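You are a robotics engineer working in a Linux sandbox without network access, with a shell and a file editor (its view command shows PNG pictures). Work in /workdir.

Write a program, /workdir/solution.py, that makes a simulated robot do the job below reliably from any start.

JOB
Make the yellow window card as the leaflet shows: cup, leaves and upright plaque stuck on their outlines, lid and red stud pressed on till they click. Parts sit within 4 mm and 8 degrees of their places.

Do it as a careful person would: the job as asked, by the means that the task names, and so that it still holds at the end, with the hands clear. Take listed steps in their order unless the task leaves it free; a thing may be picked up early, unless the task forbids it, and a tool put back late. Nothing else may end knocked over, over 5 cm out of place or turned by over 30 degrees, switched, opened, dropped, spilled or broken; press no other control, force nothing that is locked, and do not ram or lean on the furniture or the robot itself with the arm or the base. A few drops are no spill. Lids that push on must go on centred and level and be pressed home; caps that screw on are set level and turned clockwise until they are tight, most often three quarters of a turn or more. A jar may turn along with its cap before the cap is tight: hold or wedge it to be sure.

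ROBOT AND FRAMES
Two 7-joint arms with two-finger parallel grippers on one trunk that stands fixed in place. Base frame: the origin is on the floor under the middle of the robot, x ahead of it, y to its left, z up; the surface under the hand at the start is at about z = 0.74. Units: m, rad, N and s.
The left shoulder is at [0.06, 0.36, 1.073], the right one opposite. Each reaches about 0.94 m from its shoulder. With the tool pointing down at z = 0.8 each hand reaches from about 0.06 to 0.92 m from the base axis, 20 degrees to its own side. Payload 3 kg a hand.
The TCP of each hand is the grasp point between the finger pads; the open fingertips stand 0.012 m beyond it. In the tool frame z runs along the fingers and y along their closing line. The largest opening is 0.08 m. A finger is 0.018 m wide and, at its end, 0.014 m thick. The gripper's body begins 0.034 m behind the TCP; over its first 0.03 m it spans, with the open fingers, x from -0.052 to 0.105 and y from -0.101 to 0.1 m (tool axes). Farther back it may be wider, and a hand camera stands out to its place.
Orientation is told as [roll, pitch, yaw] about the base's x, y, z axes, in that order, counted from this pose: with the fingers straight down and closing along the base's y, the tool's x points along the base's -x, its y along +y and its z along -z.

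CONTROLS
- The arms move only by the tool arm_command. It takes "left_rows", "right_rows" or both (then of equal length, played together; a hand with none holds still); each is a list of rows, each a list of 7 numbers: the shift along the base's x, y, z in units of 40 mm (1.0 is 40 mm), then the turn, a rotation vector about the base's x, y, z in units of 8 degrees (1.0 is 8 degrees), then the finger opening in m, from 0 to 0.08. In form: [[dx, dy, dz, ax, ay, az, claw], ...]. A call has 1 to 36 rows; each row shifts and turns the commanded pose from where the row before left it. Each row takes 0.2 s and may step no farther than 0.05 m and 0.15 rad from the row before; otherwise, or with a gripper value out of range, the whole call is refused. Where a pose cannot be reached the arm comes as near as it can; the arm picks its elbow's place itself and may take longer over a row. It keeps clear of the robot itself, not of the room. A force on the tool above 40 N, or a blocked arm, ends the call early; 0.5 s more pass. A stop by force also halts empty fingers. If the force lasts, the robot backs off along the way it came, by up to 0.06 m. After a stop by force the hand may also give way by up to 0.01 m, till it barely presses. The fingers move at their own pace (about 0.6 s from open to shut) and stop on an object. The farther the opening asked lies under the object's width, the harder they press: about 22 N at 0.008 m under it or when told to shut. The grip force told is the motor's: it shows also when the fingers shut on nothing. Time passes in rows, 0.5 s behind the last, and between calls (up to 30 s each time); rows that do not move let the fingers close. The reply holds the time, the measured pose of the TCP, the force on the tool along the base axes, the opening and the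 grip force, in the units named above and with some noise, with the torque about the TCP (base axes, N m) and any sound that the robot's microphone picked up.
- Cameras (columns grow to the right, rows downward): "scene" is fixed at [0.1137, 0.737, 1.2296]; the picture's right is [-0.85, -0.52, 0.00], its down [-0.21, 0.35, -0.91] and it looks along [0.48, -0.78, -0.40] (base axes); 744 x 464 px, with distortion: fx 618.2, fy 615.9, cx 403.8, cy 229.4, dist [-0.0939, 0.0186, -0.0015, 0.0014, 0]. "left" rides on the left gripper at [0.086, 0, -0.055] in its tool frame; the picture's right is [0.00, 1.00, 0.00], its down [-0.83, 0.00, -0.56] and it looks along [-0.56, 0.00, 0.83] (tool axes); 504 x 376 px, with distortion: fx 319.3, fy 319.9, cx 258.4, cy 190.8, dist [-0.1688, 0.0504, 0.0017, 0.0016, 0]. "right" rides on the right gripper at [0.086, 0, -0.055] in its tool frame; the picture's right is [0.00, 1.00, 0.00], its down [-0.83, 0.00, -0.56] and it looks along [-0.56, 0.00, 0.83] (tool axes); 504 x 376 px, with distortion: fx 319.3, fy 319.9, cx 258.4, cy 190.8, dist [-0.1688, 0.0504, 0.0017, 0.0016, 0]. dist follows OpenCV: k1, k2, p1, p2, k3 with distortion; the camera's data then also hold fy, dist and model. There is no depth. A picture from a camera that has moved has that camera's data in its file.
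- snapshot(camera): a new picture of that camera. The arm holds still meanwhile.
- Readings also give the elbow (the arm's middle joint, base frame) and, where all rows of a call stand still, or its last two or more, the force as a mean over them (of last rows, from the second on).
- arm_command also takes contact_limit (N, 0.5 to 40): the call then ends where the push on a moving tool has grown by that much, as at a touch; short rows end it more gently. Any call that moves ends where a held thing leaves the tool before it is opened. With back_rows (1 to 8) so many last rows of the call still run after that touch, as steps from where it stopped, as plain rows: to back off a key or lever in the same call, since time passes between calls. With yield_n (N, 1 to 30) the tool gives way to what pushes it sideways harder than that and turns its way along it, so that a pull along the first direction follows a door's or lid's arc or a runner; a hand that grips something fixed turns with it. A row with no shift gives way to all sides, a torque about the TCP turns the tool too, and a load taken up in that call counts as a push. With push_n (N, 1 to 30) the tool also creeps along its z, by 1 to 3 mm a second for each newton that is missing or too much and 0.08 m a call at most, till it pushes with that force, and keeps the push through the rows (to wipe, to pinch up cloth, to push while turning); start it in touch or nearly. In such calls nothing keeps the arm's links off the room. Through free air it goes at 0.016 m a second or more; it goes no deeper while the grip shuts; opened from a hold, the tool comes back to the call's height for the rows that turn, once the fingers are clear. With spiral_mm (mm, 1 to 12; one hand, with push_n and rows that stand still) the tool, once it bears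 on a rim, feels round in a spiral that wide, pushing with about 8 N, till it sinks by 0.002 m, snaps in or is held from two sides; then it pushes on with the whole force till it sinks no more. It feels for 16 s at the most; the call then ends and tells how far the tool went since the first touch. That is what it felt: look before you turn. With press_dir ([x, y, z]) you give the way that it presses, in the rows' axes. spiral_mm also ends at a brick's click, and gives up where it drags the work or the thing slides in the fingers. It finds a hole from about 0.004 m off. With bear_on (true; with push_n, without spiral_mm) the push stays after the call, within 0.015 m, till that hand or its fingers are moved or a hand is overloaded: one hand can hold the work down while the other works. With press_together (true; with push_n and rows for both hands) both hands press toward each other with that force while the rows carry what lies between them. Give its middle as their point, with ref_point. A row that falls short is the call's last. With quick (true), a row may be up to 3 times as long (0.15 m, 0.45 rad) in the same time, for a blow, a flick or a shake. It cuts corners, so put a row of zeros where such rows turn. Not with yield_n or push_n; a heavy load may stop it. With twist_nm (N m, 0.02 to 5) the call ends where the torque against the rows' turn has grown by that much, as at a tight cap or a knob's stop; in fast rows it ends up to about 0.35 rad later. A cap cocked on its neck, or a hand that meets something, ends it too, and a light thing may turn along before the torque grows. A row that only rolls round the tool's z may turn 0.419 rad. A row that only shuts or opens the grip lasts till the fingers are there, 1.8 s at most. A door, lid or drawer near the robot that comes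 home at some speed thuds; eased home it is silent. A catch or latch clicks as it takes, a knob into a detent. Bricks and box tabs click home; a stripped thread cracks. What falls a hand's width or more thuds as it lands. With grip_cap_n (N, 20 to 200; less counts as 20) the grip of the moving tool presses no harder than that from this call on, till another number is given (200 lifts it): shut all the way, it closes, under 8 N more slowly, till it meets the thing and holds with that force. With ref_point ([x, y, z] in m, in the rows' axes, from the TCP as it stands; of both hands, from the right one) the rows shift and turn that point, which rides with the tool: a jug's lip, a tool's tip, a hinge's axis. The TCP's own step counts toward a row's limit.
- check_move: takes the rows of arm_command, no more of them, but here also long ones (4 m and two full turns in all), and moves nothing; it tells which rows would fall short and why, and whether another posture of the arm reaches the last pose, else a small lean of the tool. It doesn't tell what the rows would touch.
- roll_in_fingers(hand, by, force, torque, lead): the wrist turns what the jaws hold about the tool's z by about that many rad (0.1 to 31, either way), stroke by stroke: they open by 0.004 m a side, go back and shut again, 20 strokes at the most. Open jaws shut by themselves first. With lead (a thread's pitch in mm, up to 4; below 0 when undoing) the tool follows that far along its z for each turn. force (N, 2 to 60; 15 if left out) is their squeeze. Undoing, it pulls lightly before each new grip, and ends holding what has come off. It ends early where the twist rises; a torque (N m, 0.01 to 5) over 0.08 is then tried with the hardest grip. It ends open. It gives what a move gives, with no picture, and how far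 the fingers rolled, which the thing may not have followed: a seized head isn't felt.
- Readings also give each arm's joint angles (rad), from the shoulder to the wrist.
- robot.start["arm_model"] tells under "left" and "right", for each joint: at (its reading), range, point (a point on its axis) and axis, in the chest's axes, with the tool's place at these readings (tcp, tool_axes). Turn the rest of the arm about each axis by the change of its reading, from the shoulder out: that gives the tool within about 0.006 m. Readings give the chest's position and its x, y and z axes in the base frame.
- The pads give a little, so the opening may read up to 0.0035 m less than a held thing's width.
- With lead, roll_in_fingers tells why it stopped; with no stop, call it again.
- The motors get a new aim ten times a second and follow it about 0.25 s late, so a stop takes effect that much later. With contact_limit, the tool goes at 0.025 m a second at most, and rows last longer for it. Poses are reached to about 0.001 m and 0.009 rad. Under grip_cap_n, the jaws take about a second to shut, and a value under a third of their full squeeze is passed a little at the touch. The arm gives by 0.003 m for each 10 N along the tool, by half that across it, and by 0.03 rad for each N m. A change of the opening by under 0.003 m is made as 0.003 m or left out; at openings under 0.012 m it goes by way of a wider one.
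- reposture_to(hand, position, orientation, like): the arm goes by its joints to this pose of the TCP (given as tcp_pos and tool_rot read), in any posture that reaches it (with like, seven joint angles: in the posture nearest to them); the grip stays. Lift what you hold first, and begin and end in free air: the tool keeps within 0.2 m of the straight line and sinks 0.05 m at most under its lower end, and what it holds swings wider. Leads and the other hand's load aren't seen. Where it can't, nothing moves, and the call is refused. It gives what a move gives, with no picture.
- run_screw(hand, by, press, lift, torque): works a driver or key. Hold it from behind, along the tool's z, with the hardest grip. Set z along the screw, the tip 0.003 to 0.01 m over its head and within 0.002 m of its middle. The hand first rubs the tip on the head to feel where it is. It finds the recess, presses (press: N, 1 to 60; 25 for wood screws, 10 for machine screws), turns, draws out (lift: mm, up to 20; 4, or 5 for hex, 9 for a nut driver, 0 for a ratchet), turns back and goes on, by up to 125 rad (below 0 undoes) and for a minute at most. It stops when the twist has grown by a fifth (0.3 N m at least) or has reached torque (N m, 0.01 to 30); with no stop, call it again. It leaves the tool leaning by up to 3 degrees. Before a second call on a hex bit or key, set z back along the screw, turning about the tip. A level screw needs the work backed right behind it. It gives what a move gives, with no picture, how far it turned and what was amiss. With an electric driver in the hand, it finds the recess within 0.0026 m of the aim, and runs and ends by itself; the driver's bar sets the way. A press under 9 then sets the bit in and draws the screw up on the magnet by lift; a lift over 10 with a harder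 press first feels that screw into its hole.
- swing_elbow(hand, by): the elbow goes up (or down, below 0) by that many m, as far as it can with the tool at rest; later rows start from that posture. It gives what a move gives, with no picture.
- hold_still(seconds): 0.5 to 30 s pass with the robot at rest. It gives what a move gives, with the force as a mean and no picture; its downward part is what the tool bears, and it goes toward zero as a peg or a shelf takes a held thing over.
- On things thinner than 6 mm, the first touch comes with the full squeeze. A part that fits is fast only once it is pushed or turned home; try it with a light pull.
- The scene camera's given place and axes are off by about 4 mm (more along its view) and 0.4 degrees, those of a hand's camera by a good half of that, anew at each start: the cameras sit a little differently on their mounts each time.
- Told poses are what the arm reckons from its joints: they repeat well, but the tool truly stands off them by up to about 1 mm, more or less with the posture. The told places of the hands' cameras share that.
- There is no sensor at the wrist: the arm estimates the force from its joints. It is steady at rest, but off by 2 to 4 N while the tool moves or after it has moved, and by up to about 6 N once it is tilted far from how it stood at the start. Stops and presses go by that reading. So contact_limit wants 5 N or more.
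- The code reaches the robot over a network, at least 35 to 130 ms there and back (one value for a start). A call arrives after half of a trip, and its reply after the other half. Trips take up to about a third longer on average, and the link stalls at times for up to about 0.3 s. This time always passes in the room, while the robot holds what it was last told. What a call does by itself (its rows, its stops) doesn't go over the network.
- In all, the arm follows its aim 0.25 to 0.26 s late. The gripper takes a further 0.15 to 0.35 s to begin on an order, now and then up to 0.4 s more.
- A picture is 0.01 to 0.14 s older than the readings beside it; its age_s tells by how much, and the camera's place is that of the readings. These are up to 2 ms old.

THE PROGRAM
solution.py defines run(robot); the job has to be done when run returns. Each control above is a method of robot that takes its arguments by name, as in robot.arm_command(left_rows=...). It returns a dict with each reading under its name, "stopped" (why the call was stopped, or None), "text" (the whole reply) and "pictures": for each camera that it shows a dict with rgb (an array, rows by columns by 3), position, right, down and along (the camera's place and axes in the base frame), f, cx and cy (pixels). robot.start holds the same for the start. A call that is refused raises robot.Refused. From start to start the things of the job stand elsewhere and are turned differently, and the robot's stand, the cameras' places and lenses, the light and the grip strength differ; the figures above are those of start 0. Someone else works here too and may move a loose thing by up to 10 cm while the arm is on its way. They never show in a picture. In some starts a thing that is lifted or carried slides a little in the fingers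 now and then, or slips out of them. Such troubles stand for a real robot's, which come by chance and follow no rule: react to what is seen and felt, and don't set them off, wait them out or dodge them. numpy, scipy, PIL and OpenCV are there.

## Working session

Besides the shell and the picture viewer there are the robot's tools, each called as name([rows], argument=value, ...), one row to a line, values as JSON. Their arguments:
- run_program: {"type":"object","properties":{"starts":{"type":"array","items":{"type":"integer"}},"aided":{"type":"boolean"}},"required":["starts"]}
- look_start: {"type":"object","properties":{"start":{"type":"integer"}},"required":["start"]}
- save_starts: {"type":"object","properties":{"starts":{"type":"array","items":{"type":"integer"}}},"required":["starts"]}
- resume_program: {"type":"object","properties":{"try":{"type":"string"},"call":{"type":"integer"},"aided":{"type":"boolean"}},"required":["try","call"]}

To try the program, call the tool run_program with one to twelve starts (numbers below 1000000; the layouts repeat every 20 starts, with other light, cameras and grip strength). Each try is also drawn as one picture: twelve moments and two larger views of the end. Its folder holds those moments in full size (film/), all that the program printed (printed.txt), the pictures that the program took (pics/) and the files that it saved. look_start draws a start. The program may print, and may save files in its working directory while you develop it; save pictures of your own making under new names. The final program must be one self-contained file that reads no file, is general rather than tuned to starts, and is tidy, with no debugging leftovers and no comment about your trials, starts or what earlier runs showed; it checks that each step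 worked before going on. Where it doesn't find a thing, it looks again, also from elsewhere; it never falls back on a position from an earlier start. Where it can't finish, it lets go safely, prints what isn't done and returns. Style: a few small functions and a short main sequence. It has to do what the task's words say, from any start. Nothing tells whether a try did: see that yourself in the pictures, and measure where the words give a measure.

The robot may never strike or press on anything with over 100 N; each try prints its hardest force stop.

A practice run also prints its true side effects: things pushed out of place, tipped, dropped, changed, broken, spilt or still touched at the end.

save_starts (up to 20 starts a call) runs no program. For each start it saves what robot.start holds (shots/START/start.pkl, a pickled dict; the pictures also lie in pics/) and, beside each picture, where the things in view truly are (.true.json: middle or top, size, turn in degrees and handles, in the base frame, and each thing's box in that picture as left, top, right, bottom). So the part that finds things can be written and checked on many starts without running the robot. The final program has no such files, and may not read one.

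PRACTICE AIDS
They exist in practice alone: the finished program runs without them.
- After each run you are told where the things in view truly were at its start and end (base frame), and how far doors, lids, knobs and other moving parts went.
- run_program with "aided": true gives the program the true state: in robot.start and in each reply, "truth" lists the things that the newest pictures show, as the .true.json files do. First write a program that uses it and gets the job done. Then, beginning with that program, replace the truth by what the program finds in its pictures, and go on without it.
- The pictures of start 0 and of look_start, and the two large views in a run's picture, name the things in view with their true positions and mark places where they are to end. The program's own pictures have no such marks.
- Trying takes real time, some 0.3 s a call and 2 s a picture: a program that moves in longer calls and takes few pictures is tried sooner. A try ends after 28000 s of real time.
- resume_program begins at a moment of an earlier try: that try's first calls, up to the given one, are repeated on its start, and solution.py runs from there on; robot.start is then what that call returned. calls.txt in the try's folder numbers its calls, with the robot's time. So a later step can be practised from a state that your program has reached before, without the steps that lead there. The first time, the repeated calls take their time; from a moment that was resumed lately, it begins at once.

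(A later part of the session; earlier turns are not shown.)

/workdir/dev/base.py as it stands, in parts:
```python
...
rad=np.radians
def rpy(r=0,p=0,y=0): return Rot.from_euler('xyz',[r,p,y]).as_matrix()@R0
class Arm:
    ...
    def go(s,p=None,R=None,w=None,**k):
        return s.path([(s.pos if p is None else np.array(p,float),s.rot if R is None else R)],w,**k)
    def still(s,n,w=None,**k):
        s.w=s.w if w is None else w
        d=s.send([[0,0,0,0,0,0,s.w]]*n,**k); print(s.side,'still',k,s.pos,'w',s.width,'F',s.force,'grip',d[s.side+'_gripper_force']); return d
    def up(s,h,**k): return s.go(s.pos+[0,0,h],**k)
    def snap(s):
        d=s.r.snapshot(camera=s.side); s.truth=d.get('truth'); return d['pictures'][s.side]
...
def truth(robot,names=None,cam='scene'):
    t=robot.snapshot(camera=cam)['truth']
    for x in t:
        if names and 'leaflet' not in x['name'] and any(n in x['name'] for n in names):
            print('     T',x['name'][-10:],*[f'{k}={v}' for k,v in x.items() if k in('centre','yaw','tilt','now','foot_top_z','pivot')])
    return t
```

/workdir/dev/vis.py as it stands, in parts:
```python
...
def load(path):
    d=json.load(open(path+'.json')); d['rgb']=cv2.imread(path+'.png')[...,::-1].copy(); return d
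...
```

View /workdir/runs/020_start0/film.png

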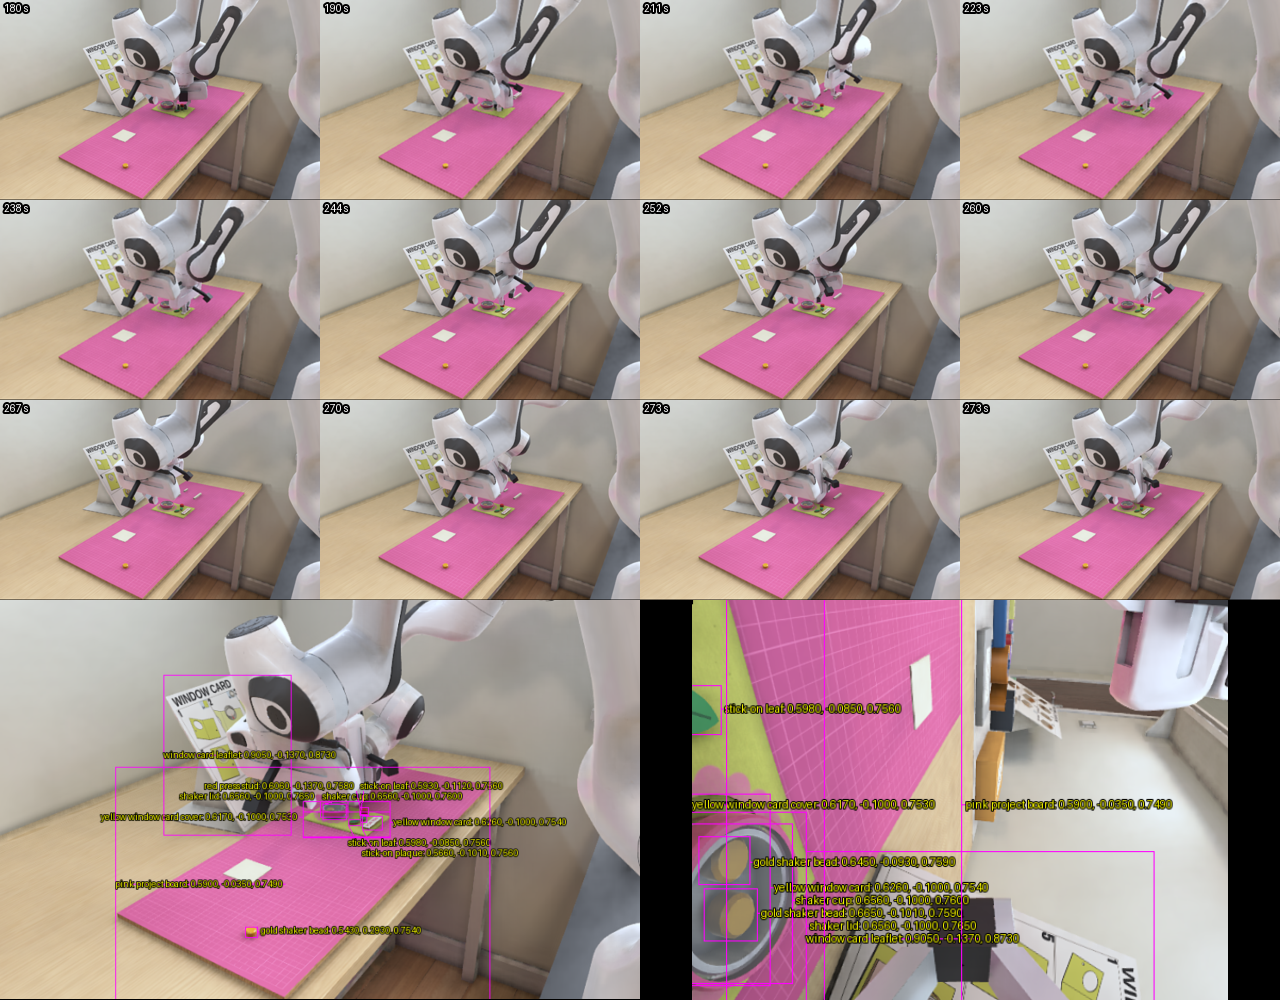

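```bash
cd /workdir; cat > dev/e13.py <<'E'
def run(robot):
    Rr=Arm(robot,'right'); z=np.array([0,0,1.])
    T=lambda:truth(robot,['leaf','plaque'])
    def frame():
        t=truth(robot)
        card=[x for x in t if x['name']=='yellow window card'][0]
        a=rad(card['yaw']); u=np.array([np.cos(a),np.sin(a),0]); v=np.array([-np.sin(a),np.cos(a),0])
        return np.array([*card['centre'][:2],0.7526]),u,v,a+np.pi/2
    for k in range(3):
        C,u,v,da=frame(); p=C+v*0.03; Q=rpy(0,0,da)
        Rr.go([p[0],p[1],0.81],Q,w=0.075,hold=3); Rr.go([p[0],p[1],0.771],Q,step=0.01); Rr.still(2,w=0); d=Rr.up(0.2,step=0.01); T()
        print(d['stopped'])
        if Rr.width>0.05: break
    else: return
    for a in (50,75,100):
        Rr.go(Rr.pos,rpy(rad(a),0,da),hold=3); print(a); T(); Rr.snap()
E
cat dev/base.py dev/e13.py > solution.py
```

```text
(no output)
```

resume_program(try="020_start0", call=199, aided=true)

```text
start 0: the program ran to its end; ended at 278 s after 15 calls; force stops 0; side effects: wcard tipped; wcard lid is still touched; picture: runs/021_start0/film.png
truly, at the start (base frame, m): yellow window card middle [0.62, -0.085, 0.754], turned -90.0 degrees; shaker cup middle [0.584, 0.134, 0.758], turned -61.0 degrees; gold shaker bead middle [0.506, -0.082, 0.754], turned -30.0 degrees; gold shaker bead middle [0.529, 0.123, 0.754], turned -92.0 degrees; gold shaker bead middle [0.472, 0.286, 0.754], turned 14.0 degrees; stick-on leaf middle [0.68, -0.235, 0.761], turned -90.0 degrees; stick-on leaf middle [0.68, -0.305, 0.761], turned -90.0 degrees; stick-on plaque middle [0.6, -0.27, 0.761], turned -90.0 degrees; shaker lid middle [0.67, 0.319, 0.755], turned 59.0 degrees; red press stud middle [0.453, -0.159, 0.755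], turned 50.0 degrees; yellow window card cover middle [0.611, 0.014, 0.76], turned to 11.0 degrees (shut 180.0, open 0.0); pink project board middle [0.59, -0.035, 0.749], turned -90.0 degrees; window card leaflet middle [0.905, -0.137, 0.873], turned -79.0 degrees
truly, at the end (base frame, m): yellow window card middle [0.623, -0.084, 0.974], turned 90.0 degrees; shaker cup middle [0.654, -0.089, 0.973], turned 18.0 degrees; gold shaker bead middle [0.66, -0.086, 0.962], turned 7.0 degrees; gold shaker bead middle [0.644, -0.087, 0.964], turned 67.0 degrees; gold shaker bead middle [0.543, 0.293, 0.754], turned 30.0 degrees; stick-on leaf middle [0.596, -0.089, 0.989], turned 168.0 degrees; stick-on leaf middle [0.507, -0.155, 0.756], turned -130.0 degrees; stick-on plaque middle [0.564, -0.087, 0.973], turned 90.0 degrees; shaker lid middle [0.654, -0.095, 0.972], turned -14.0 degrees; red press stud middle [0.603, -0.082, 0.937], turned -10.0 degrees; yellow window card cover middle [0.615, -0.083, 0.974], turned to 179.7 degrees (shut 180.0, open 0.0); pink project board middle [0.59, -0.035, 0.749], turned -90.0 degrees; window card leaflet middle [0.905, -0.137, 0.873], turned -79.0 degrees
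truly, parts that move: yellow window card cover turns from 180 (shut) to 0 (open) degrees: 11 at the start, 11 to 180.1 on the way, 179.7 at the end
right go [ 0.654  -0.1005  0.81  ] err [ 0.1 -0.2  0.5] ang 0.3 w 0.0746 F [0. 0. 2.] 
right go [ 0.654  -0.1005  0.771 ] err [ 0.8 -0.2  0.5] ang 0.4 w 0.0746 F [0.3 2.1 1.9] 
right still {} [ 0.6545 -0.1004  0.7712] w 0.0548 F [0.3 2.1 1.8] grip 22.1
right go [ 0.6545 -0.1004  0.9712] err [ 0.3  0.4 -0.4] ang 0.5 w 0.0548 F [-1.9  1.   1.1] 
     T ck-on leaf centre=[0.596, -0.086, 0.956] yaw=-124.0 tilt=0 foot_top_z=[0.953, 0.958]
     T ck-on leaf centre=[0.592, -0.113, 0.956] yaw=-53.0 tilt=0 foot_top_z=[0.953, 0.958]
     T -on plaque centre=[0.565, -0.103, 0.956] yaw=-89.0 tilt=1 foot_top_z=[0.953, 0.959]
None
   >> heard: thud
right go [ 0.6548 -0.1     0.9708] err [-0.3  0.  -0.3] ang 0.5 w 0.0548 F [-2.6  3.   3.3] 
50
     T ck-on leaf centre=[0.596, -0.079, 0.972] yaw=-135.0 tilt=50 foot_top_z=[0.959, 0.985]
     T ck-on leaf centre=[0.507, -0.155, 0.756] yaw=-130.0 tilt=90 foot_top_z=[0.749, 0.764]
     T -on plaque centre=[0.565, -0.091, 0.959] yaw=-88.0 tilt=50 foot_top_z=[0.936, 0.982]
right go [ 0.6545 -0.1     0.9705] err [ 0.3 -0.7  0.7] ang 0.4 w 0.0548 F [-1.   2.7  4.3] 
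75
     T ck-on leaf centre=[0.596, -0.082, 0.982] yaw=-158.0 tilt=74 foot_top_z=[0.967, 0.997]
     T ck-on leaf centre=[0.507, -0.155, 0.756] yaw=-130.0 tilt=90 foot_top_z=[0.749, 0.764]
     T -on plaque centre=[0.565, -0.087, 0.966] yaw=-89.0 tilt=74 foot_top_z=[0.939, 0.994]
right go [ 0.6548 -0.1007  0.9712] err [-0.7  0.1 -0.4] ang 0.1 w 0.0548 F [-1.6  1.6  3.3] 
100
     T ck-on leaf centre=[0.596, -0.089, 0.989] yaw=168.0 tilt=100 foot_top_z=[0.974, 1.004]
     T ck-on leaf centre=[0.507, -0.155, 0.756] yaw=-130.0 tilt=90 foot_top_z=[0.749, 0.764]
     T -on plaque centre=[0.564, -0.087, 0.973] yaw=90.0 tilt=100 foot_top_z=[0.945, 1.001]
```

```bash
cd /workdir
python - <<'E'
import json,glob,numpy as np
S={'L':np.array([.06,.36]),'R':np.array([.06,-.36])}
for k in range(20):
    T={}
    for f in glob.glob(f'shots/{k}/pics/*.true.json'):
        d=json.load(open(f)); d=d if isinstance(d,list) else d.get('things',d)
        for x in d:
            key=(x['name'],tuple(x['centre'])); T[key]=x
    T=list(T.values()); g=lambda n:[x for x in T if x['name']==n]
    if not g('yellow window card'): print(k,'no card'); continue
    c=g('yellow window card')[0]; a=np.radians(c['yaw']); ring=np.array(c['centre'][:2])+.03*np.array([-np.sin(a),np.cos(a)])
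    b=np.array(g('pink project board')[0]['centre'][:2]); lf=g('window card leaflet')[0]
    s=f"{k:2d} board {b} z{g('pink project board')[0]['foot_top_z']} ringrel {np.round(ring-b,2)} yaw {c['yaw']:5.0f} leaflet rel {np.round(np.array(lf['centre'][:2])-b,2)} {lf['yaw']:.0f} |"
    for n in ['shaker cup','gold shaker bead','shaker lid']:
        for x in g(n):
            p=np.array(x['centre'][:2]); r={h:max(np.linalg.norm(p-S[h]),np.linalg.norm(ring-S[h])) for h in S}; h=min(r,key=r.get)
            s+=f" {n[-4:]}:{h}{r[h]:.2f}"+(f"(x{p[0]-b[0]:+.2f})" if abs(p[0]-b[0])>.11 else '')
    for x in g('red press stud'):
        p=np.array(x['centre'][:2]); s+=f" stud {p} R{np.linalg.norm(p-S['R']):.2f} rel {np.round(p-b,2)}"
    print(s)
E
```

```text
 0 board [ 0.59  -0.035] z[0.74, 0.758] ringrel [ 0.06 -0.05] yaw   -90 leaflet rel [ 0.32 -0.1 ] -79 |  cup:R0.72 bead:R0.65 bead:R0.67 bead:L0.74(x-0.12)  lid:L0.74 stud [ 0.453 -0.159] R0.44 rel [-0.14 -0.12]Traceback (most recent call last):
  File "<stdin>", line 12, in <module>
IndexError: list index out of range
```

```bash
cd /workdir; cat > dev/layouts.py <<'E'
import json,glob,numpy as np
def things(k):
    T={}
    for f in glob.glob(f'/workdir/shots/{k}/pics/*.true.json'):
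        d=json.load(open(f)); d=d if isinstance(d,list) else d.get('things',d)
        for x in d: T[(x['name'],tuple(x['centre']))]=x
    return list(T.values())
if __name__=='__main__':
  S={'L':np.array([.06,.36]),'R':np.array([.06,-.36])}
  for k in range(20):
    T=things(k); g=lambda n:[x for x in T if n in x['name'] and 'cover' not in x['name'] and (n=='leaflet')==('leaflet' in x['name'])]
    c=g('window card')[0]; a=np.radians(c['yaw']); ring=np.array(c['centre'][:2])+.03*np.array([-np.sin(a),np.cos(a)])
    b=np.array(g('board')[0]['centre'][:2]); lf=g('leaflet')
    s=f"{k:2d} board {b} z{g('board')[0]['foot_top_z']} ringrel {np.round(ring-b,2)} yaw {c['yaw']:5.0f} "+(f"leaflet rel {np.round(np.array(lf[0]['centre'][:2])-b,2)} {lf[0]['yaw']:.0f} |" if lf else 'no leaflet')
    for n in ['shaker cup','shaker bead','shaker lid']:
        for x in g(n):
            p=np.array(x['centre'][:2]); r={h:max(np.linalg.norm(p-S[h]),np.linalg.norm(ring-S[h])) for h in S}; h=min(r,key=r.get)
            s+=f" {n[-4:]}:{h}{r[h]:.2f}"+(f"({p[0]-b[0]:+.3f},{p[1]-b[1]:+.2f})" if abs(p[0]-b[0])>.11 else '')
    for x in g('stud'):
        p=np.array(x['centre'][:2]); s+=f" stud {p} R{np.linalg.norm(p-S['R']):.2f} rel {np.round(p-b,2)}"
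    print(s)
E
python dev/layouts.py
```

```text
 0 board [ 0.59  -0.035] z[0.74, 0.758] ringrel [ 0.06 -0.05] yaw   -90 leaflet rel [ 0.32 -0.1 ] -79 |  cup:R0.72 bead:R0.65 bead:R0.67 bead:L0.74(-0.118,+0.32)  lid:L0.74 stud [ 0.453 -0.159] R0.44 rel [-0.14 -0.12]
 1 board [ 0.59  -0.035] z[0.74, 0.758] ringrel [-0.01  0.04] yaw    21 no leaflet  cup:L0.63(-0.115,+0.16) bead:L0.63 bead:R0.75(+0.157,-0.02) bead:L0.69  lid:L0.70(+0.165,+0.29) stud [ 0.745 -0.275] R0.69 rel [ 0.16 -0.24]
 2 board [0.74  0.065] z[0.74, 0.758] ringrel [-0.08 -0.03] yaw   125 no leaflet  cup:L0.68 bead:L0.80(+0.122,+0.30) bead:L0.71 bead:L0.72  lid:L0.68(-0.147,+0.18) stud [ 0.675 -0.213] R0.63 rel [-0.06 -0.28]
 3 board [0.59  0.065] z[0.74, 0.758] ringrel [0.   0.02] yaw    -8 leaflet rel [ 0.34 -0.08] -108 |  cup:L0.60 bead:L0.60 bead:L0.60 bead:L0.70(+0.173,+0.27)  lid:L0.64 stud [ 0.722 -0.001] R0.75 rel [ 0.13 -0.07]
 4 board [ 0.64  -0.035] z[0.74, 0.758] ringrel [-0.01  0.  ] yaw  -179 no leaflet  cup:L0.74(+0.156,+0.29) bead:R0.68(-0.136,+0.18) bead:R0.65 bead:R0.65(-0.116,+0.05)  lid:L0.69 stud [ 0.707 -0.387] R0.65 rel [ 0.07 -0.35]
 5 board [0.69  0.065] z[0.74, 0.758] ringrel [ 0.05 -0.01] yaw  -107 no leaflet  cup:L0.75(-0.131,+0.08) bead:L0.75 bead:L0.75 bead:L0.75  lid:L0.75 stud [ 0.785 -0.287] R0.73 rel [ 0.1  -0.35]
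 6 board [ 0.69  -0.085] z[0.74, 0.758] ringrel [ 0.06 -0.05] yaw   -90 no leaflet  cup:R0.73(-0.120,+0.19) bead:R0.76 bead:R0.73 bead:R0.73  lid:L0.85 stud [ 0.749 -0.211] R0.70 rel [ 0.06 -0.13]
 7 board [0.54  0.065] z[0.74, 0.758] ringrel [0.01 0.09] yaw  -171 no leaflet  cup:L0.53 bead:L0.53(-0.121,+0.03) bead:L0.53 bead:L0.61(+0.131,+0.25)  lid:L0.58 stud [ 0.713 -0.256] R0.66 rel [ 0.17 -0.32]
 8 board [ 0.59  -0.035] z[0.74, 0.758] ringrel [-0.03 -0.04] yaw   167 leaflet rel [0.3  0.08] -97 |  cup:L0.66 bead:L0.66 bead:L0.66 bead:L0.68(+0.146,+0.36)  lid:L0.66 stud [ 0.566 -0.207] R0.53 rel [-0.02 -0.17]
 9 board [0.59  0.015] z[0.74, 0.758] ringrel [0.04 0.  ] yaw    99 no leaflet  cup:L0.66 bead:L0.66 bead:L0.66 bead:L0.66  lid:L0.66 stud [0.478 0.072] R0.60 rel [-0.11  0.06]
10 board [0.69  0.015] z[0.74, 0.758] ringrel [ 0.03 -0.1 ] yaw  -116 no leaflet  cup:R0.72(-0.150,+0.16) bead:R0.72 bead:L0.80 bead:L0.80  lid:L0.80(+0.131,+0.20) stud [ 0.843 -0.124] R0.82 rel [ 0.15 -0.14]
11 board [ 0.69  -0.035] z[0.74, 0.758] ringrel [-0.1  -0.08] yaw  -158 leaflet rel [0.32 0.04] -79 |  cup:L0.71 bead:L0.75(+0.115,+0.32) bead:L0.71 bead:R0.63(-0.152,+0.08)  lid:L0.71 stud [0.582 0.065] R0.67 rel [-0.11  0.1 ]
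12 board [ 0.64  -0.085] z[0.74, 0.758] ringrel [ 0.06 -0.05] yaw   -90 no leaflet  cup:R0.71 bead:R0.77 bead:R0.71 bead:R0.76(+0.128,-0.01)  lid:L0.81(+0.131,+0.16) stud [ 0.568 -0.082] R0.58 rel [-0.07  0.  ]
13 board [0.64  0.015] z[0.74, 0.758] ringrel [-0.    0.08] yaw   100 no leaflet  cup:L0.64 bead:L0.64 bead:L0.70(+0.111,+0.22) bead:L0.64(-0.132,+0.26)  lid:L0.64 stud [ 0.629 -0.098] R0.63 rel [-0.01 -0.11]
14 board [0.59  0.015] z[0.74, 0.758] ringrel [ 0.08 -0.03] yaw   -21 leaflet rel [ 0.33 -0.11] -86 |  cup:L0.72 bead:L0.72 bead:L0.72 bead:L0.72  lid:L0.72(+0.133,+0.26) stud [ 0.709 -0.19 ] R0.67 rel [ 0.12 -0.2 ]
15 board [0.69  0.015] z[0.74, 0.758] ringrel [0.   0.09] yaw    38 no leaflet  cup:L0.70 bead:L0.80(+0.155,+0.21) bead:L0.68 bead:L0.88(+0.181,+0.01)  lid:L0.68 stud [ 0.603 -0.243] R0.56 rel [-0.09 -0.26]
16 board [0.64  0.015] z[0.74, 0.758] ringrel [-0.09 -0.03] yaw   120 leaflet rel [ 0.28 -0.05] -89 |  cup:L0.71(+0.127,+0.37) bead:L0.71(+0.123,+0.23) bead:L0.65 bead:L0.62  lid:L0.62 stud [ 0.495 -0.247] R0.45 rel [-0.15 -0.26]
17 board [0.59  0.065] z[0.74, 0.758] ringrel [-0.12 -0.03] yaw   114 leaflet rel [ 0.33 -0.01] -97 |  cup:L0.67(+0.142,+0.36) bead:L0.53 bead:L0.52 bead:L0.52(-0.119,+0.14)  lid:L0.71 stud [ 0.49 -0.22] R0.45 rel [-0.1  -0.29]
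18 board [0.64  0.065] z[0.74, 0.758] ringrel [ 0.01 -0.07] yaw   178 no leaflet  cup:R0.69(-0.134,+0.01) bead:L0.69(-0.123,+0.17) bead:L0.69 bead:R0.69(-0.124,-0.08)  lid:L0.73(+0.139,+0.17) stud [ 0.592 -0.094] R0.59 rel [-0.05 -0.16]
19 board [0.69  0.065] z[0.74, 0.758] ringrel [ 0.05 -0.  ] yaw   -72 leaflet rel [0.31 0.02] -83 |  cup:L0.74 bead:L0.82(+0.149,+0.03) bead:L0.74(-0.138,-0.04) bead:L0.74(-0.156,+0.07)  lid:L0.74 stud [ 0.591 -0.19 ] R0.56 rel [-0.1  -0.26]
```

```bash
cd /workdir; cat > dev/core0.py <<'E'
import cv2
import numpy as np
from scipy.spatial.transform import Rotation

UP = np.array([0.0, 0.0, 1.0])
DOWN = np.diag([-1.0, 1.0, -1.0])
LENS = np.array([0.086, 0.0, -0.055])
GAZE = np.array([-0.5615, 0.0, 0.8275])

def turn(yaw, lean=0.0, roll=0.0):
    return Rotation.from_euler('xyz', [roll, -lean, yaw], degrees=True).as_matrix()

def wrap(angle, middle=0.0, period=360.0):
    return (angle - middle + period / 2) % period - period / 2 + middle

class Hand:
    def __init__(self, robot, side):
        self.robot, self.side = robot, side
        self.sign = 1 if side == 'left' else -1
        self.shoulder = np.array([0.06, 0.36 * self.sign])
        self.mid_yaw = -65.0 * self.sign
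        self.opening = 0.08
        self.read(robot.start)

    def read(self, reply):
        self.reply = reply
        self.pos = np.array(reply[self.side + '_tcp_pos'])
        roll, pitch, yaw = np.degrees(reply[self.side + '_tool_rot'])
        self.att = np.array([wrap(yaw, self.mid_yaw), -pitch, roll])
        self.width = reply[self.side + '_width']

    def send(self, rows, **options):
        for i in range(0, len(rows), 36):
            self.read(self.robot.arm_command(**{self.side + '_rows': rows[i:i + 36]}, **options))
            if self.reply['stopped']:
                break
        return self.reply

    def follow(self, poses, opening=None, step=0.04, **options):
        if opening is not None:
            self.opening = opening
        rows, pos, att = [], self.pos, self.att
        for goal, aim in poses:
            aim = np.array([wrap(aim[0], self.mid_yaw), *aim[1:], 0, 0][:3], float)
            n = int(max(np.linalg.norm(goal - pos) / step, np.linalg.norm(aim - att) / 7.5)) + 1
            turns = [turn(*a) for a in np.linspace(att, aim, n + 1)]
            for a, b in zip(turns, turns[1:]):
                spin = Rotation.from_matrix(b @ a.T).as_rotvec(degrees=True)
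                rows.append([*((goal - pos) / n / 0.04).tolist(), *(spin / 8).tolist(), self.opening])
            pos, att = goal, aim
        return self.send(rows, **options)

    def move(self, pos, att=None, **options):
        pos = np.array(pos, float); att = self.att if att is None else att
        r = self.follow([(pos, att)], **options)
        print(self.side, 'move', np.round(pos, 3), np.round(att), 'err', np.round((self.pos - pos) * 1000, 1), np.round(self.att, 1), r['stopped'] or '', np.round(r[self.side + '_joint angles'], 2))
        return r
E
cat > dev/collect.py <<'E'
import pickle
def run(robot):
    H={s:Hand(robot,s) for s in('left','right')}; out=[]; T={}
    def snap(h,label,**k):
        d=robot.snapshot(camera=h.side)
        for x in d['truth']: T[(x['name'],tuple(np.round(x['centre'],2)))]=x
        p=dict(d['pictures'][h.side]); p['rgb']=cv2.imencode('.png',p['rgb'])[1]
        out.append(dict(label=label,side=h.side,pic=p,truth=d['truth'],pos=h.pos,att=h.att,width=h.width,**k))
    for h in H.values():
        p=dict(robot.start['pictures'][h.side]); p['rgb']=cv2.imencode('.png',p['rgb'])[1]
        out.append(dict(label='start',side=h.side,pic=p,truth=robot.start['truth'],pos=h.pos,att=h.att,width=h.width))
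    for h in H.values():
        h.move([0.70,0.23*h.sign,1.04],(0,-14)); snap(h,'survey')
        h.move([0.55,0.23*h.sign,1.02],(0,-28)); snap(h,'survey')
        h.move([0.45,0.5*h.sign,1.0],(0,0))
    g=lambda n:[x for x in T.values() if n in x['name'] and 'cover' not in x['name'] and 'leaflet' not in x['name']]
    def look(h,x,label,w,yaw=None):
        c=np.array(x['centre']); d=c[:2]-h.shoulder; r=np.linalg.norm(d)
        lean=np.clip((r-0.785)/0.0033,0,30); y=np.degrees(np.arctan2(d[1],d[0])) if lean else 0
        if yaw is not None: y,lean=yaw,0
        att=(y,lean) if lean<16 else (y+180,-lean)
        tcp=np.array([*c[:2],x['foot_top_z'][0]+0.015])
        h.move(tcp+[0,0,0.075],att,opening=w); snap(h,label,thing=x)
        h.move(tcp+[0,0,0.03],att); snap(h,label,thing=x); h.move(tcp+[0,0,0.075],att)
    c=np.array(g('window card')[0]['centre']); a=np.radians(g('window card')[0]['yaw']); c=c-0.05*np.array([np.cos(a),np.sin(a),0])
    b=np.array(g('board')[0]['centre'])
    beads=sorted(g('bead'),key=lambda x:-x['centre'][0])
    for h,items in((H['left'],[(g('cup')[0],'cup',0.07,None),(g('lid')[0],'lid',0.078,None),(beads[0],'bead',0.036,None),(beads[-1],'bead',0.036,None)]),
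                   (H['right'],[(g('stud')[0],'stud',0.036,None),(g('leaf')[0],'leaf',0.03,90),(g('plaque')[0],'plaque',0.074,0)])):
        R=turn(0,-15)@DOWN; h.move(c-R@(GAZE*0.28+LENS)+[0.02,0,0],(0,-15),opening=0.08); snap(h,'card',thing=g('window card')[0])
        for it in items: look(h,*it)
        h.move([0.45,0.5*h.sign,1.0],(0,0))
    pickle.dump(dict(shots=out,things=list(T.values())),open('data.pkl','wb'))
E
cat dev/core0.py dev/collect.py > solution.py
```

```text
(no output)
```

run_program(starts=[15,1], aided=true)

```text
start 15: the program ran to its end; ended at 61 s after 51 calls; force stops 0; side effects: none; picture: runs/022_start15/film.png
truly, at the start (base frame, m): yellow window card middle [0.713, 0.079, 0.754], turned 38.0 degrees; shaker cup middle [0.756, 0.252, 0.76], turned -105.0 degrees; gold shaker bead middle [0.845, 0.223, 0.754], turned 159.0 degrees; gold shaker bead middle [0.726, 0.371, 0.754], turned 9.0 degrees; gold shaker bead middle [0.871, 0.026, 0.744], turned -65.0 degrees; stick-on leaf middle [0.78, -0.185, 0.761], turned -90.0 degrees; stick-on leaf middle [0.78, -0.255, 0.761], turned -90.0 degrees; stick-on plaque middle [0.7, -0.22, 0.761], turned -90.0 degrees; shaker lid middle [0.585, 0.16, 0.755], turned 180.0 degrees; red press stud middle [0.603, -0.243, 0.755], turned -40.0 degrees; yellow window card cover middle [0.641, 0.011, 0.76], turned to 11.0 degrees (shut 180.0, open 0.0); pink project board middle [0.69, 0.015, 0.749], turned -90.0 degrees
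truly, at the end (base frame, m): yellow window card middle [0.713, 0.079, 0.754], turned 38.0 degrees; shaker cup middle [0.762, 0.351, 0.758], turned -109.0 degrees; gold shaker bead middle [0.845, 0.223, 0.754], turned 159.0 degrees; gold shaker bead middle [0.726, 0.371, 0.754], turned 9.0 degrees; gold shaker bead middle [0.871, 0.026, 0.744], turned -65.0 degrees; stick-on leaf middle [0.78, -0.185, 0.761], turned -90.0 degrees; stick-on leaf middle [0.78, -0.255, 0.761], turned -90.0 degrees; stick-on plaque middle [0.7, -0.22, 0.761], turned -90.0 degrees; shaker lid middle [0.585, 0.16, 0.755], turned 180.0 degrees; red press stud middle [0.603, -0.243, 0.755], turned -40.0 degrees
truly, parts that move: yellow window card cover turns from 180 (shut) to 0 (open) degrees: 11 at the start, 11 to 11 on the way, 11 at the end
.56  0.41]
left move [0.585 0.16  0.795] [0. 0.] err [ 1.2 -1.1  0.4] [-0.2 -0.   0. ]  [ 0.29  0.52  0.07  2.15 -0.08  0.47  0.41]
left move [0.585 0.16  0.84 ] [0. 0.] err [-0.7  0.9 -1.2] [-0.3 -0.   0.1]  [ 0.28  0.41  0.08  2.18 -0.06  0.55  0.4 ]
left move [0.871 0.026 0.83 ] [158. -28.] err [-0.6 -0.1  1.2] [-202.1  -27.9    0. ]  [ 0.14  1.35  0.56  0.76 -0.74  0.66 -2.89]
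left move [0.871 0.026 0.785] [158. -28.] err [-0.3  0.3 -0.5] [-2.023e+02 -2.820e+01 -1.000e-01]  [ 0.2   1.5   0.55  0.59 -0.72  0.66 -2.94]
left move [0.871 0.026 0.83 ] [158. -28.] err [-0.5 -0.2 -1. ] [-202.5  -27.6   -0.3]  [ 0.15  1.36  0.56  0.75 -0.73  0.67 -2.9 ]
left move [0.726 0.371 0.84 ] [0. 0.] err [-1.3 -0.7  1.1] [ 0.2 -0.   0.2]  [-0.05  0.65  0.04  1.75 -0.04  0.74  0.01]
left move [0.726 0.371 0.795] [0. 0.] err [ 0.5 -0.3  0.3] [-0.1 -0.   0.2]  [-0.05  0.74  0.04  1.72 -0.04  0.68  0.01]
left move [0.726 0.371 0.84 ] [0. 0.] err [-0.6 -0.2  0.3] [-0.1 -0.2 -0.1]  [-0.05  0.65  0.04  1.74 -0.04  0.75  0.  ]
left move [0.45 0.5  1.  ] [0 0] err [ 0.1  0.9 -0.3] [-0.1  0.1 -0.2]  [-0.26 -0.3  -0.08  2.6  -0.03  0.84 -0.33]
right move [0.671 0.048 0.943] [  0 -15] err [-0.1 -0.4 -0. ] [ -0.5 -14.8  -0.2]  [ 0.45  0.93  0.19  0.95 -0.01  1.49  0.59]
right move [ 0.603 -0.243  0.84 ] [0. 0.] err [0.1 0.1 0. ] [ 0.2 -0.1  0.7]  [ 0.12  0.4   0.09  2.2  -0.04  0.55  0.23]
right move [ 0.603 -0.243  0.795] [0. 0.] err [ 0.8  0.4 -0.3] [ 0.1  0.1 -0.2]  [ 0.14  0.5   0.06  2.18 -0.08  0.46  0.26]
right move [ 0.603 -0.243  0.84 ] [0. 0.] err [ 0.3 -0.3  0.1] [ 0.1  0.1 -0.2]  [ 0.13  0.4   0.07  2.2  -0.06  0.55  0.25]
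right move [ 0.78  -0.185  0.848] [90  0] err [-0.9  0.5  0.9] [89.9 -0.4  0.2]  [ 0.    0.9   0.33  1.32 -0.32  0.98 -1.17]
right move [ 0.78  -0.185  0.803] [90  0] err [ 0.8 -0.4  0.1] [89.7  0.3  0.1]  [ 0.01  0.98  0.32  1.3  -0.33  0.91 -1.17]
right move [ 0.78  -0.185  0.848] [90  0] err [-0.1 -0.4 -0.3] [90.2 -0.1 -0.2]  [-0.    0.9   0.33  1.34 -0.32  0.96 -1.18]
right move [ 0.7   -0.22   0.848] [0 0] err [ 0.2  0.3 -0.9] [-0.1  0.3  0. ]  [ 0.17  0.61  0.05  1.8  -0.05  0.73  0.25]
right move [ 0.7   -0.22   0.803] [0 0] err [-0.5  0.   0.8] [ 0.1 -0.2  0.3]  [ 0.16  0.7   0.06  1.78 -0.05  0.67  0.24]
right move [ 0.7   -0.22   0.848] [0 0] err [ 0.4  0.  -0.2] [ 0.1  0.1 -0.1]  [ 0.17  0.61  0.05  1.8  -0.05  0.73  0.24]
right move [ 0.45 -0.5   1.  ] [0 0] err [-1.2  0.7 -1.6] [ 0.4 -0.  -0.2]  [-0.18 -0.31 -0.16  2.6  -0.07  0.84 -0.3 ]

start 1: the program ran to its end; ended at 58 s after 51 calls; force stops 0; side effects: none; picture: runs/022_start1/film.png
truly, at the start (base frame, m): yellow window card middle [0.586, -0.028, 0.754], turned 21.0 degrees; shaker cup middle [0.475, 0.121, 0.758], turned 178.0 degrees; gold shaker bead middle [0.57, 0.112, 0.754], turned -95.0 degrees; gold shaker bead middle [0.747, -0.053, 0.754], turned 136.0 degrees; gold shaker bead middle [0.698, 0.089, 0.754], turned -53.0 degrees; stick-on leaf middle [0.68, -0.235, 0.761], turned -90.0 degrees; stick-on leaf middle [0.68, -0.305, 0.761], turned -90.0 degrees; stick-on plaque middle [0.6, -0.27, 0.761], turned -90.0 degrees; shaker lid middle [0.755, 0.253, 0.753], turned -171.0 degrees; red press stud middle [0.745, -0.275, 0.755], turned -51.0 degrees; pink project board middle [0.59, -0.035, 0.749], turned -90.0 degrees; yellow window card cover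 middle [0.496, -0.071, 0.76], turned to 11.0 degrees (shut 180.0, open 0.0)
truly, at the end (base frame, m): yellow window card middle [0.586, -0.028, 0.754], turned 21.0 degrees; shaker cup middle [0.475, 0.121, 0.758], turned 178.0 degrees; gold shaker bead middle [0.57, 0.112, 0.754], turned -95.0 degrees; gold shaker bead middle [0.747, -0.053, 0.754], turned 136.0 degrees; gold shaker bead middle [0.698, 0.089, 0.754], turned -53.0 degrees; stick-on leaf middle [0.68, -0.235, 0.761], turned -90.0 degrees; stick-on leaf middle [0.68, -0.305, 0.761], turned -90.0 degrees; stick-on plaque middle [0.6, -0.27, 0.761], turned -90.0 degrees; shaker lid middle [0.755, 0.253, 0.753], turned -171.0 degrees; red press stud middle [0.745, -0.275, 0.755], turned -51.0 degrees
truly, parts that move: yellow window card cover turns from 180 (shut) to 0 (open) degrees: 11 at the start, 11 to 11 on the way, 11 at the end
9  0.78  0.07  1.55 -0.06  0.81  0.19]
left move [0.755 0.253 0.784] [0. 0.] err [ 0.1 -0.9 -0.1] [-0.2  0.1 -0.3]  [ 0.1   0.86  0.07  1.53 -0.07  0.74  0.19]
left move [0.755 0.253 0.829] [0. 0.] err [ 0.2  0.6 -0.4] [-0.2 -0.2  0.2]  [ 0.1   0.78  0.07  1.55 -0.07  0.82  0.19]
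left move [ 0.747 -0.053  0.84 ] [-31.   5.] err [ 0.4  0.2 -0.8] [-31.    4.9   0.1]  [ 0.44  1.1   0.18  0.96 -0.19  1.    0.07]
left move [ 0.747 -0.053  0.795] [-31.   5.] err [ 0.2 -0.4  1.3] [-30.9   5.1   0. ]  [ 0.45  1.18  0.17  0.92 -0.19  0.96  0.07]
left move [ 0.747 -0.053  0.84 ] [-31.   5.] err [-0.7  0.4 -0.4] [-30.9   5.1  -0.1]  [ 0.44  1.09  0.18  0.98 -0.19  0.99  0.07]
left move [0.57  0.112 0.84 ] [0. 0.] err [-0.5  0.2 -0.1] [0.  0.3 0.1]  [ 0.36  0.42  0.09  2.16 -0.08  0.56  0.51]
left move [0.57  0.112 0.795] [0. 0.] err [ 0.2 -0.1  0.2] [-0.1 -0.2 -0.1]  [ 0.36  0.53  0.09  2.14 -0.09  0.48  0.51]
left move [0.57  0.112 0.84 ] [0. 0.] err [ 0.1  0.  -0.3] [-0.1 -0.2 -0.1]  [ 0.35  0.42  0.1   2.16 -0.07  0.56  0.5 ]
left move [0.45 0.5  1.  ] [0 0] err [ 0.3 -0.1  1.1] [0.1 0.3 0.2]  [-0.11 -0.32 -0.24  2.6  -0.1   0.85 -0.26]
right move [ 0.536 -0.046  0.943] [  0 -15] err [-0.3 -2.  -0.3] [ -0.1 -15.2  -0.1]  [0.24 0.35 0.32 1.93 0.03 1.11 0.54]
right move [ 0.745 -0.275  0.84 ] [0. 0.] err [-0.3  0.7  0.8] [ 0.3 -0.1  0. ]  [ 0.02  0.72  0.12  1.62 -0.11  0.8   0.19]
right move [ 0.745 -0.275  0.795] [0. 0.] err [0.  0.1 0.1] [-0.3  0.2 -0.1]  [ 0.03  0.81  0.11  1.61 -0.12  0.73  0.2 ]
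right move [ 0.745 -0.275  0.84 ] [0. 0.] err [0.2 0.3 0. ] [-0.3  0.1 -0.1]  [ 0.02  0.72  0.12  1.63 -0.11  0.8   0.2 ]
right move [ 0.68  -0.235  0.848] [90  0] err [-0.6  1.2 -0.5] [90.4 -0.2  0.3]  [-0.23  0.61  0.46  1.88 -0.39  0.74 -1.13]
right move [ 0.68  -0.235  0.803] [90  0] err [ 0.6 -0.3  0.3] [89.9  0.2 -0.1]  [-0.2   0.7   0.41  1.87 -0.43  0.66 -1.1 ]
right move [ 0.68  -0.235  0.848] [90  0] err [-0.5 -0.2 -0.2] [89.9 -0.1  0.1]  [-0.23  0.61  0.45  1.88 -0.38  0.74 -1.13]
right move [ 0.6   -0.27   0.848] [0 0] err [ 0.5 -0.3 -0.1] [ 0.2 -0.   0. ]  [-0.02  0.37  0.18  2.23 -0.12  0.55  0.25]
right move [ 0.6   -0.27   0.803] [0 0] err [0.  0.8 0.6] [ 0.2 -0.1 -0.1]  [ 0.    0.47  0.15  2.21 -0.16  0.47  0.27]
right move [ 0.6   -0.27   0.848] [0 0] err [ 0.2  0.1 -1.2] [-0.3 -0.1 -0.1]  [-0.02  0.37  0.18  2.23 -0.12  0.55  0.26]
right move [ 0.45 -0.5   1.  ] [0 0] err [-0.4 -0.7  0.2] [-0.2  0.4  0.2]  [-0.31 -0.31 -0.04  2.6  -0.01  0.84 -0.34]
```

```bash
cd /workdir; ls runs | tail -3; ls runs/022*; cat runs/022*/printed.txt
```

```text
021_start0
022_start1
022_start15
runs/022_start1:
calls.txt
data.pkl
film
film.png
pics
printed.txt
solution.py

runs/022_start15:
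calls.txt
data.pkl
film
film.png
pics
printed.txt
solution.py
left move [0.7  0.23 1.04] [  0 -14] err [ 0.5 -0.5  0.1] [ -0.1 -14.   -0.2]  [0.18 0.51 0.01 1.39 0.04 1.48 0.18]
left move [0.55 0.23 1.02] [  0 -28] err [-0.3 -0.2 -0.2] [  0.2 -27.9   0.4]  [0.19 0.22 0.04 1.87 0.09 1.52 0.2 ]
left move [0.45 0.5  1.  ] [0 0] err [ 0.1 -0.2 -1.1] [-0.2 -0.3 -0.2]  [-0.09 -0.31 -0.26  2.59 -0.1   0.86 -0.27]
right move [ 0.7  -0.23  1.04] [  0 -14] err [-0.2 -0.4  0. ] [ -0.2 -14.2  -0.1]  [ 0.08  0.52  0.14  1.38 -0.02  1.48  0.22]
right move [ 0.55 -0.23  1.02] [  0 -28] err [ 0.1  0.  -0.3] [  0.1 -27.8   0.2]  [0.06 0.22 0.17 1.88 0.07 1.52 0.21]
right move [ 0.45 -0.5   1.  ] [0 0] err [ 1.4  0.4 -0.3] [0.2 0.1 0. ]  [-0.2  -0.3  -0.14  2.6  -0.06  0.85 -0.3 ]
left move [ 0.536 -0.046  0.943] [  0 -15] err [0.3 1.1 0.8] [  0.1 -14.9   0. ]  [0.44 0.49 0.26 1.7  0.04 1.16 0.66]
left move [0.475 0.121 0.84 ] [0. 0.] err [ 0.3 -1.2  0.2] [ 0.  -0.   0.1]  [ 0.35  0.24  0.16  2.46 -0.1   0.44  0.59]
left move [0.475 0.121 0.795] [0. 0.] err [-0.2  0.1 -0.2] [ 0.  -0.   0.1]  [ 0.38  0.37  0.13  2.45 -0.14  0.33  0.63]
left move [0.475 0.121 0.84 ] [0. 0.] err [-0.6  0.1 -0.1] [0.  0.1 0.1]  [ 0.35  0.24  0.16  2.47 -0.1   0.44  0.59]
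left move [0.755 0.253 0.829] [0. 0.] err [ 0.5  0.3 -0.3] [ 0.3 -0.  -0.2]  [ 0.09  0.78  0.07  1.55 -0.06  0.81  0.19]
left move [0.755 0.253 0.784] [0. 0.] err [ 0.1 -0.9 -0.1] [-0.2  0.1 -0.3]  [ 0.1   0.86  0.07  1.53 -0.07  0.74  0.19]
left move [0.755 0.253 0.829] [0. 0.] err [ 0.2  0.6 -0.4] [-0.2 -0.2  0.2]  [ 0.1   0.78  0.07  1.55 -0.07  0.82  0.19]
left move [ 0.747 -0.053  0.84 ] [-31.   5.] err [ 0.4  0.2 -0.8] [-31.    4.9   0.1]  [ 0.44  1.1   0.18  0.96 -0.19  1.    0.07]
left move [ 0.747 -0.053  0.795] [-31.   5.] err [ 0.2 -0.4  1.3] [-30.9   5.1   0. ]  [ 0.45  1.18  0.17  0.92 -0.19  0.96  0.07]
left move [ 0.747 -0.053  0.84 ] [-31.   5.] err [-0.7  0.4 -0.4] [-30.9   5.1  -0.1]  [ 0.44  1.09  0.18  0.98 -0.19  0.99  0.07]
left move [0.57  0.112 0.84 ] [0. 0.] err [-0.5  0.2 -0.1] [0.  0.3 0.1]  [ 0.36  0.42  0.09  2.16 -0.08  0.56  0.51]
left move [0.57  0.112 0.795] [0. 0.] err [ 0.2 -0.1  0.2] [-0.1 -0.2 -0.1]  [ 0.36  0.53  0.09  2.14 -0.09  0.48  0.51]
left move [0.57  0.112 0.84 ] [0. 0.] err [ 0.1  0.  -0.3] [-0.1 -0.2 -0.1]  [ 0.35  0.42  0.1   2.16 -0.07  0.56  0.5 ]
left move [0.45 0.5  1.  ] [0 0] err [ 0.3 -0.1  1.1] [0.1 0.3 0.2]  [-0.11 -0.32 -0.24  2.6  -0.1   0.85 -0.26]
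right move [ 0.536 -0.046  0.943] [  0 -15] err [-0.3 -2.  -0.3] [ -0.1 -15.2  -0.1]  [0.24 0.35 0.32 1.93 0.03 1.11 0.54]
right move [ 0.745 -0.275  0.84 ] [0. 0.] err [-0.3  0.7  0.8] [ 0.3 -0.1  0. ]  [ 0.02  0.72  0.12  1.62 -0.11  0.8   0.19]
right move [ 0.745 -0.275  0.795] [0. 0.] err [0.  0.1 0.1] [-0.3  0.2 -0.1]  [ 0.03  0.81  0.11  1.61 -0.12  0.73  0.2 ]
right move [ 0.745 -0.275  0.84 ] [0. 0.] err [0.2 0.3 0. ] [-0.3  0.1 -0.1]  [ 0.02  0.72  0.12  1.63 -0.11  0.8   0.2 ]
right move [ 0.68  -0.235  0.848] [90  0] err [-0.6  1.2 -0.5] [90.4 -0.2  0.3]  [-0.23  0.61  0.46  1.88 -0.39  0.74 -1.13]
right move [ 0.68  -0.235  0.803] [90  0] err [ 0.6 -0.3  0.3] [89.9  0.2 -0.1]  [-0.2   0.7   0.41  1.87 -0.43  0.66 -1.1 ]
right move [ 0.68  -0.235  0.848] [90  0] err [-0.5 -0.2 -0.2] [89.9 -0.1  0.1]  [-0.23  0.61  0.45  1.88 -0.38  0.74 -1.13]
right move [ 0.6   -0.27   0.848] [0 0] err [ 0.5 -0.3 -0.1] [ 0.2 -0.   0. ]  [-0.02  0.37  0.18  2.23 -0.12  0.55  0.25]
right move [ 0.6   -0.27   0.803] [0 0] err [0.  0.8 0.6] [ 0.2 -0.1 -0.1]  [ 0.    0.47  0.15  2.21 -0.16  0.47  0.27]
right move [ 0.6   -0.27   0.848] [0 0] err [ 0.2  0.1 -1.2] [-0.3 -0.1 -0.1]  [-0.02  0.37  0.18  2.23 -0.12  0.55  0.26]
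right move [ 0.45 -0.5   1.  ] [0 0] err [-0.4 -0.7  0.2] [-0.2  0.4  0.2]  [-0.31 -0.31 -0.04  2.6  -0.01  0.84 -0.34]
left move [0.7  0.23 1.04] [  0 -14] err [ 0.   0.3 -0.1] [ -0.1 -13.9  -0.2]  [0.16 0.51 0.04 1.4  0.03 1.48 0.18]
left move [0.55 0.23 1.02] [  0 -28] err [-0.9 -0.7  0.5] [  0.1 -28.    0. ]  [0.16 0.22 0.06 1.88 0.09 1.52 0.2 ]
left move [0.45 0.5  1.  ] [0 0] err [ 0.9  0.4 -0.3] [ 0.  -0.   0.2]  [-0.11 -0.31 -0.23  2.6  -0.1   0.85 -0.27]
right move [ 0.7  -0.23  1.04] [  0 -14] err [-0.5  0.2  0.2] [  0.1 -13.9  -0.1]  [0.15 0.51 0.05 1.39 0.02 1.48 0.19]
right move [ 0.55 -0.23  1.02] [  0 -28] err [-0.1 -0.6  0.2] [  0.  -28.    0.2]  [0.14 0.22 0.08 1.87 0.09 1.52 0.2 ]
right move [ 0.45 -0.5   1.  ] [0 0] err [ 0.3  0.4 -0.5] [ 0.1 -0.2 -0.4]  [-0.13 -0.31 -0.22  2.6  -0.1   0.85 -0.27]
left move [0.671 0.048 0.943] [  0 -15] err [-0.2 -0.5 -1. ] [ -0.1 -15.2  -0.1]  [0.34 0.71 0.15 1.32 0.02 1.35 0.45]
left move [0.756 0.252 0.84 ] [0. 0.] err [ 0.2  0.  -0.5] [ 0.2  0.1 -0.1]  [ 0.12  0.76  0.04  1.56 -0.04  0.83  0.18]
left move [0.756 0.252 0.795] [0. 0.] err [-0.2 -0.2  0.5] [-0.3 -0.   0.1]  [ 0.12  0.84  0.04  1.53 -0.05  0.77  0.18]
left move [0.756 0.252 0.84 ] [0. 0.] err [-0.5  0.  -0.9] [ 0.2 -0.1  0.1]  [ 0.12  0.76  0.04  1.55 -0.04  0.83  0.18]
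left move [0.585 0.16  0.84 ] [0. 0.] err [-0.4  0.8  1.1] [0.3 0.2 0.1]  [ 0.29  0.41  0.08  2.18 -0.06  0.56  0.41]
left move [0.585 0.16  0.795] [0. 0.] err [ 1.2 -1.1  0.4] [-0.2 -0.   0. ]  [ 0.29  0.52  0.07  2.15 -0.08  0.47  0.41]
left move [0.585 0.16  0.84 ] [0. 0.] err [-0.7  0.9 -1.2] [-0.3 -0.   0.1]  [ 0.28  0.41  0.08  2.18 -0.06  0.55  0.4 ]
left move [0.871 0.026 0.83 ] [158. -28.] err [-0.6 -0.1  1.2] [-202.1  -27.9    0. ]  [ 0.14  1.35  0.56  0.76 -0.74  0.66 -2.89]
left move [0.871 0.026 0.785] [158. -28.] err [-0.3  0.3 -0.5] [-2.023e+02 -2.820e+01 -1.000e-01]  [ 0.2   1.5   0.55  0.59 -0.72  0.66 -2.94]
left move [0.871 0.026 0.83 ] [158. -28.] err [-0.5 -0.2 -1. ] [-202.5  -27.6   -0.3]  [ 0.15  1.36  0.56  0.75 -0.73  0.67 -2.9 ]
left move [0.726 0.371 0.84 ] [0. 0.] err [-1.3 -0.7  1.1] [ 0.2 -0.   0.2]  [-0.05  0.65  0.04  1.75 -0.04  0.74  0.01]
left move [0.726 0.371 0.795] [0. 0.] err [ 0.5 -0.3  0.3] [-0.1 -0.   0.2]  [-0.05  0.74  0.04  1.72 -0.04  0.68  0.01]
left move [0.726 0.371 0.84 ] [0. 0.] err [-0.6 -0.2  0.3] [-0.1 -0.2 -0.1]  [-0.05  0.65  0.04  1.74 -0.04  0.75  0.  ]
left move [0.45 0.5  1.  ] [0 0] err [ 0.1  0.9 -0.3] [-0.1  0.1 -0.2]  [-0.26 -0.3  -0.08  2.6  -0.03  0.84 -0.33]
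right move [0.671 0.048 0.943] [  0 -15] err [-0.1 -0.4 -0. ] [ -0.5 -14.8  -0.2]  [ 0.45  0.93  0.19  0.95 -0.01  1.49  0.59]
right move [ 0.603 -0.243  0.84 ] [0. 0.] err [0.1 0.1 0. ] [ 0.2 -0.1  0.7]  [ 0.12  0.4   0.09  2.2  -0.04  0.55  0.23]
right move [ 0.603 -0.243  0.795] [0. 0.] err [ 0.8  0.4 -0.3] [ 0.1  0.1 -0.2]  [ 0.14  0.5   0.06  2.18 -0.08  0.46  0.26]
right move [ 0.603 -0.243  0.84 ] [0. 0.] err [ 0.3 -0.3  0.1] [ 0.1  0.1 -0.2]  [ 0.13  0.4   0.07  2.2  -0.06  0.55  0.25]
right move [ 0.78  -0.185  0.848] [90  0] err [-0.9  0.5  0.9] [89.9 -0.4  0.2]  [ 0.    0.9   0.33  1.32 -0.32  0.98 -1.17]
right move [ 0.78  -0.185  0.803] [90  0] err [ 0.8 -0.4  0.1] [89.7  0.3  0.1]  [ 0.01  0.98  0.32  1.3  -0.33  0.91 -1.17]
right move [ 0.78  -0.185  0.848] [90  0] err [-0.1 -0.4 -0.3] [90.2 -0.1 -0.2]  [-0.    0.9   0.33  1.34 -0.32  0.96 -1.18]
right move [ 0.7   -0.22   0.848] [0 0] err [ 0.2  0.3 -0.9] [-0.1  0.3  0. ]  [ 0.17  0.61  0.05  1.8  -0.05  0.73  0.25]
right move [ 0.7   -0.22   0.803] [0 0] err [-0.5  0.   0.8] [ 0.1 -0.2  0.3]  [ 0.16  0.7   0.06  1.78 -0.05  0.67  0.24]
right move [ 0.7   -0.22   0.848] [0 0] err [ 0.4  0.  -0.2] [ 0.1  0.1 -0.1]  [ 0.17  0.61  0.05  1.8  -0.05  0.73  0.24]
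right move [ 0.45 -0.5   1.  ] [0 0] err [-1.2  0.7 -1.6] [ 0.4 -0.  -0.2]  [-0.18 -0.31 -0.16  2.6  -0.07  0.84 -0.3 ]
```

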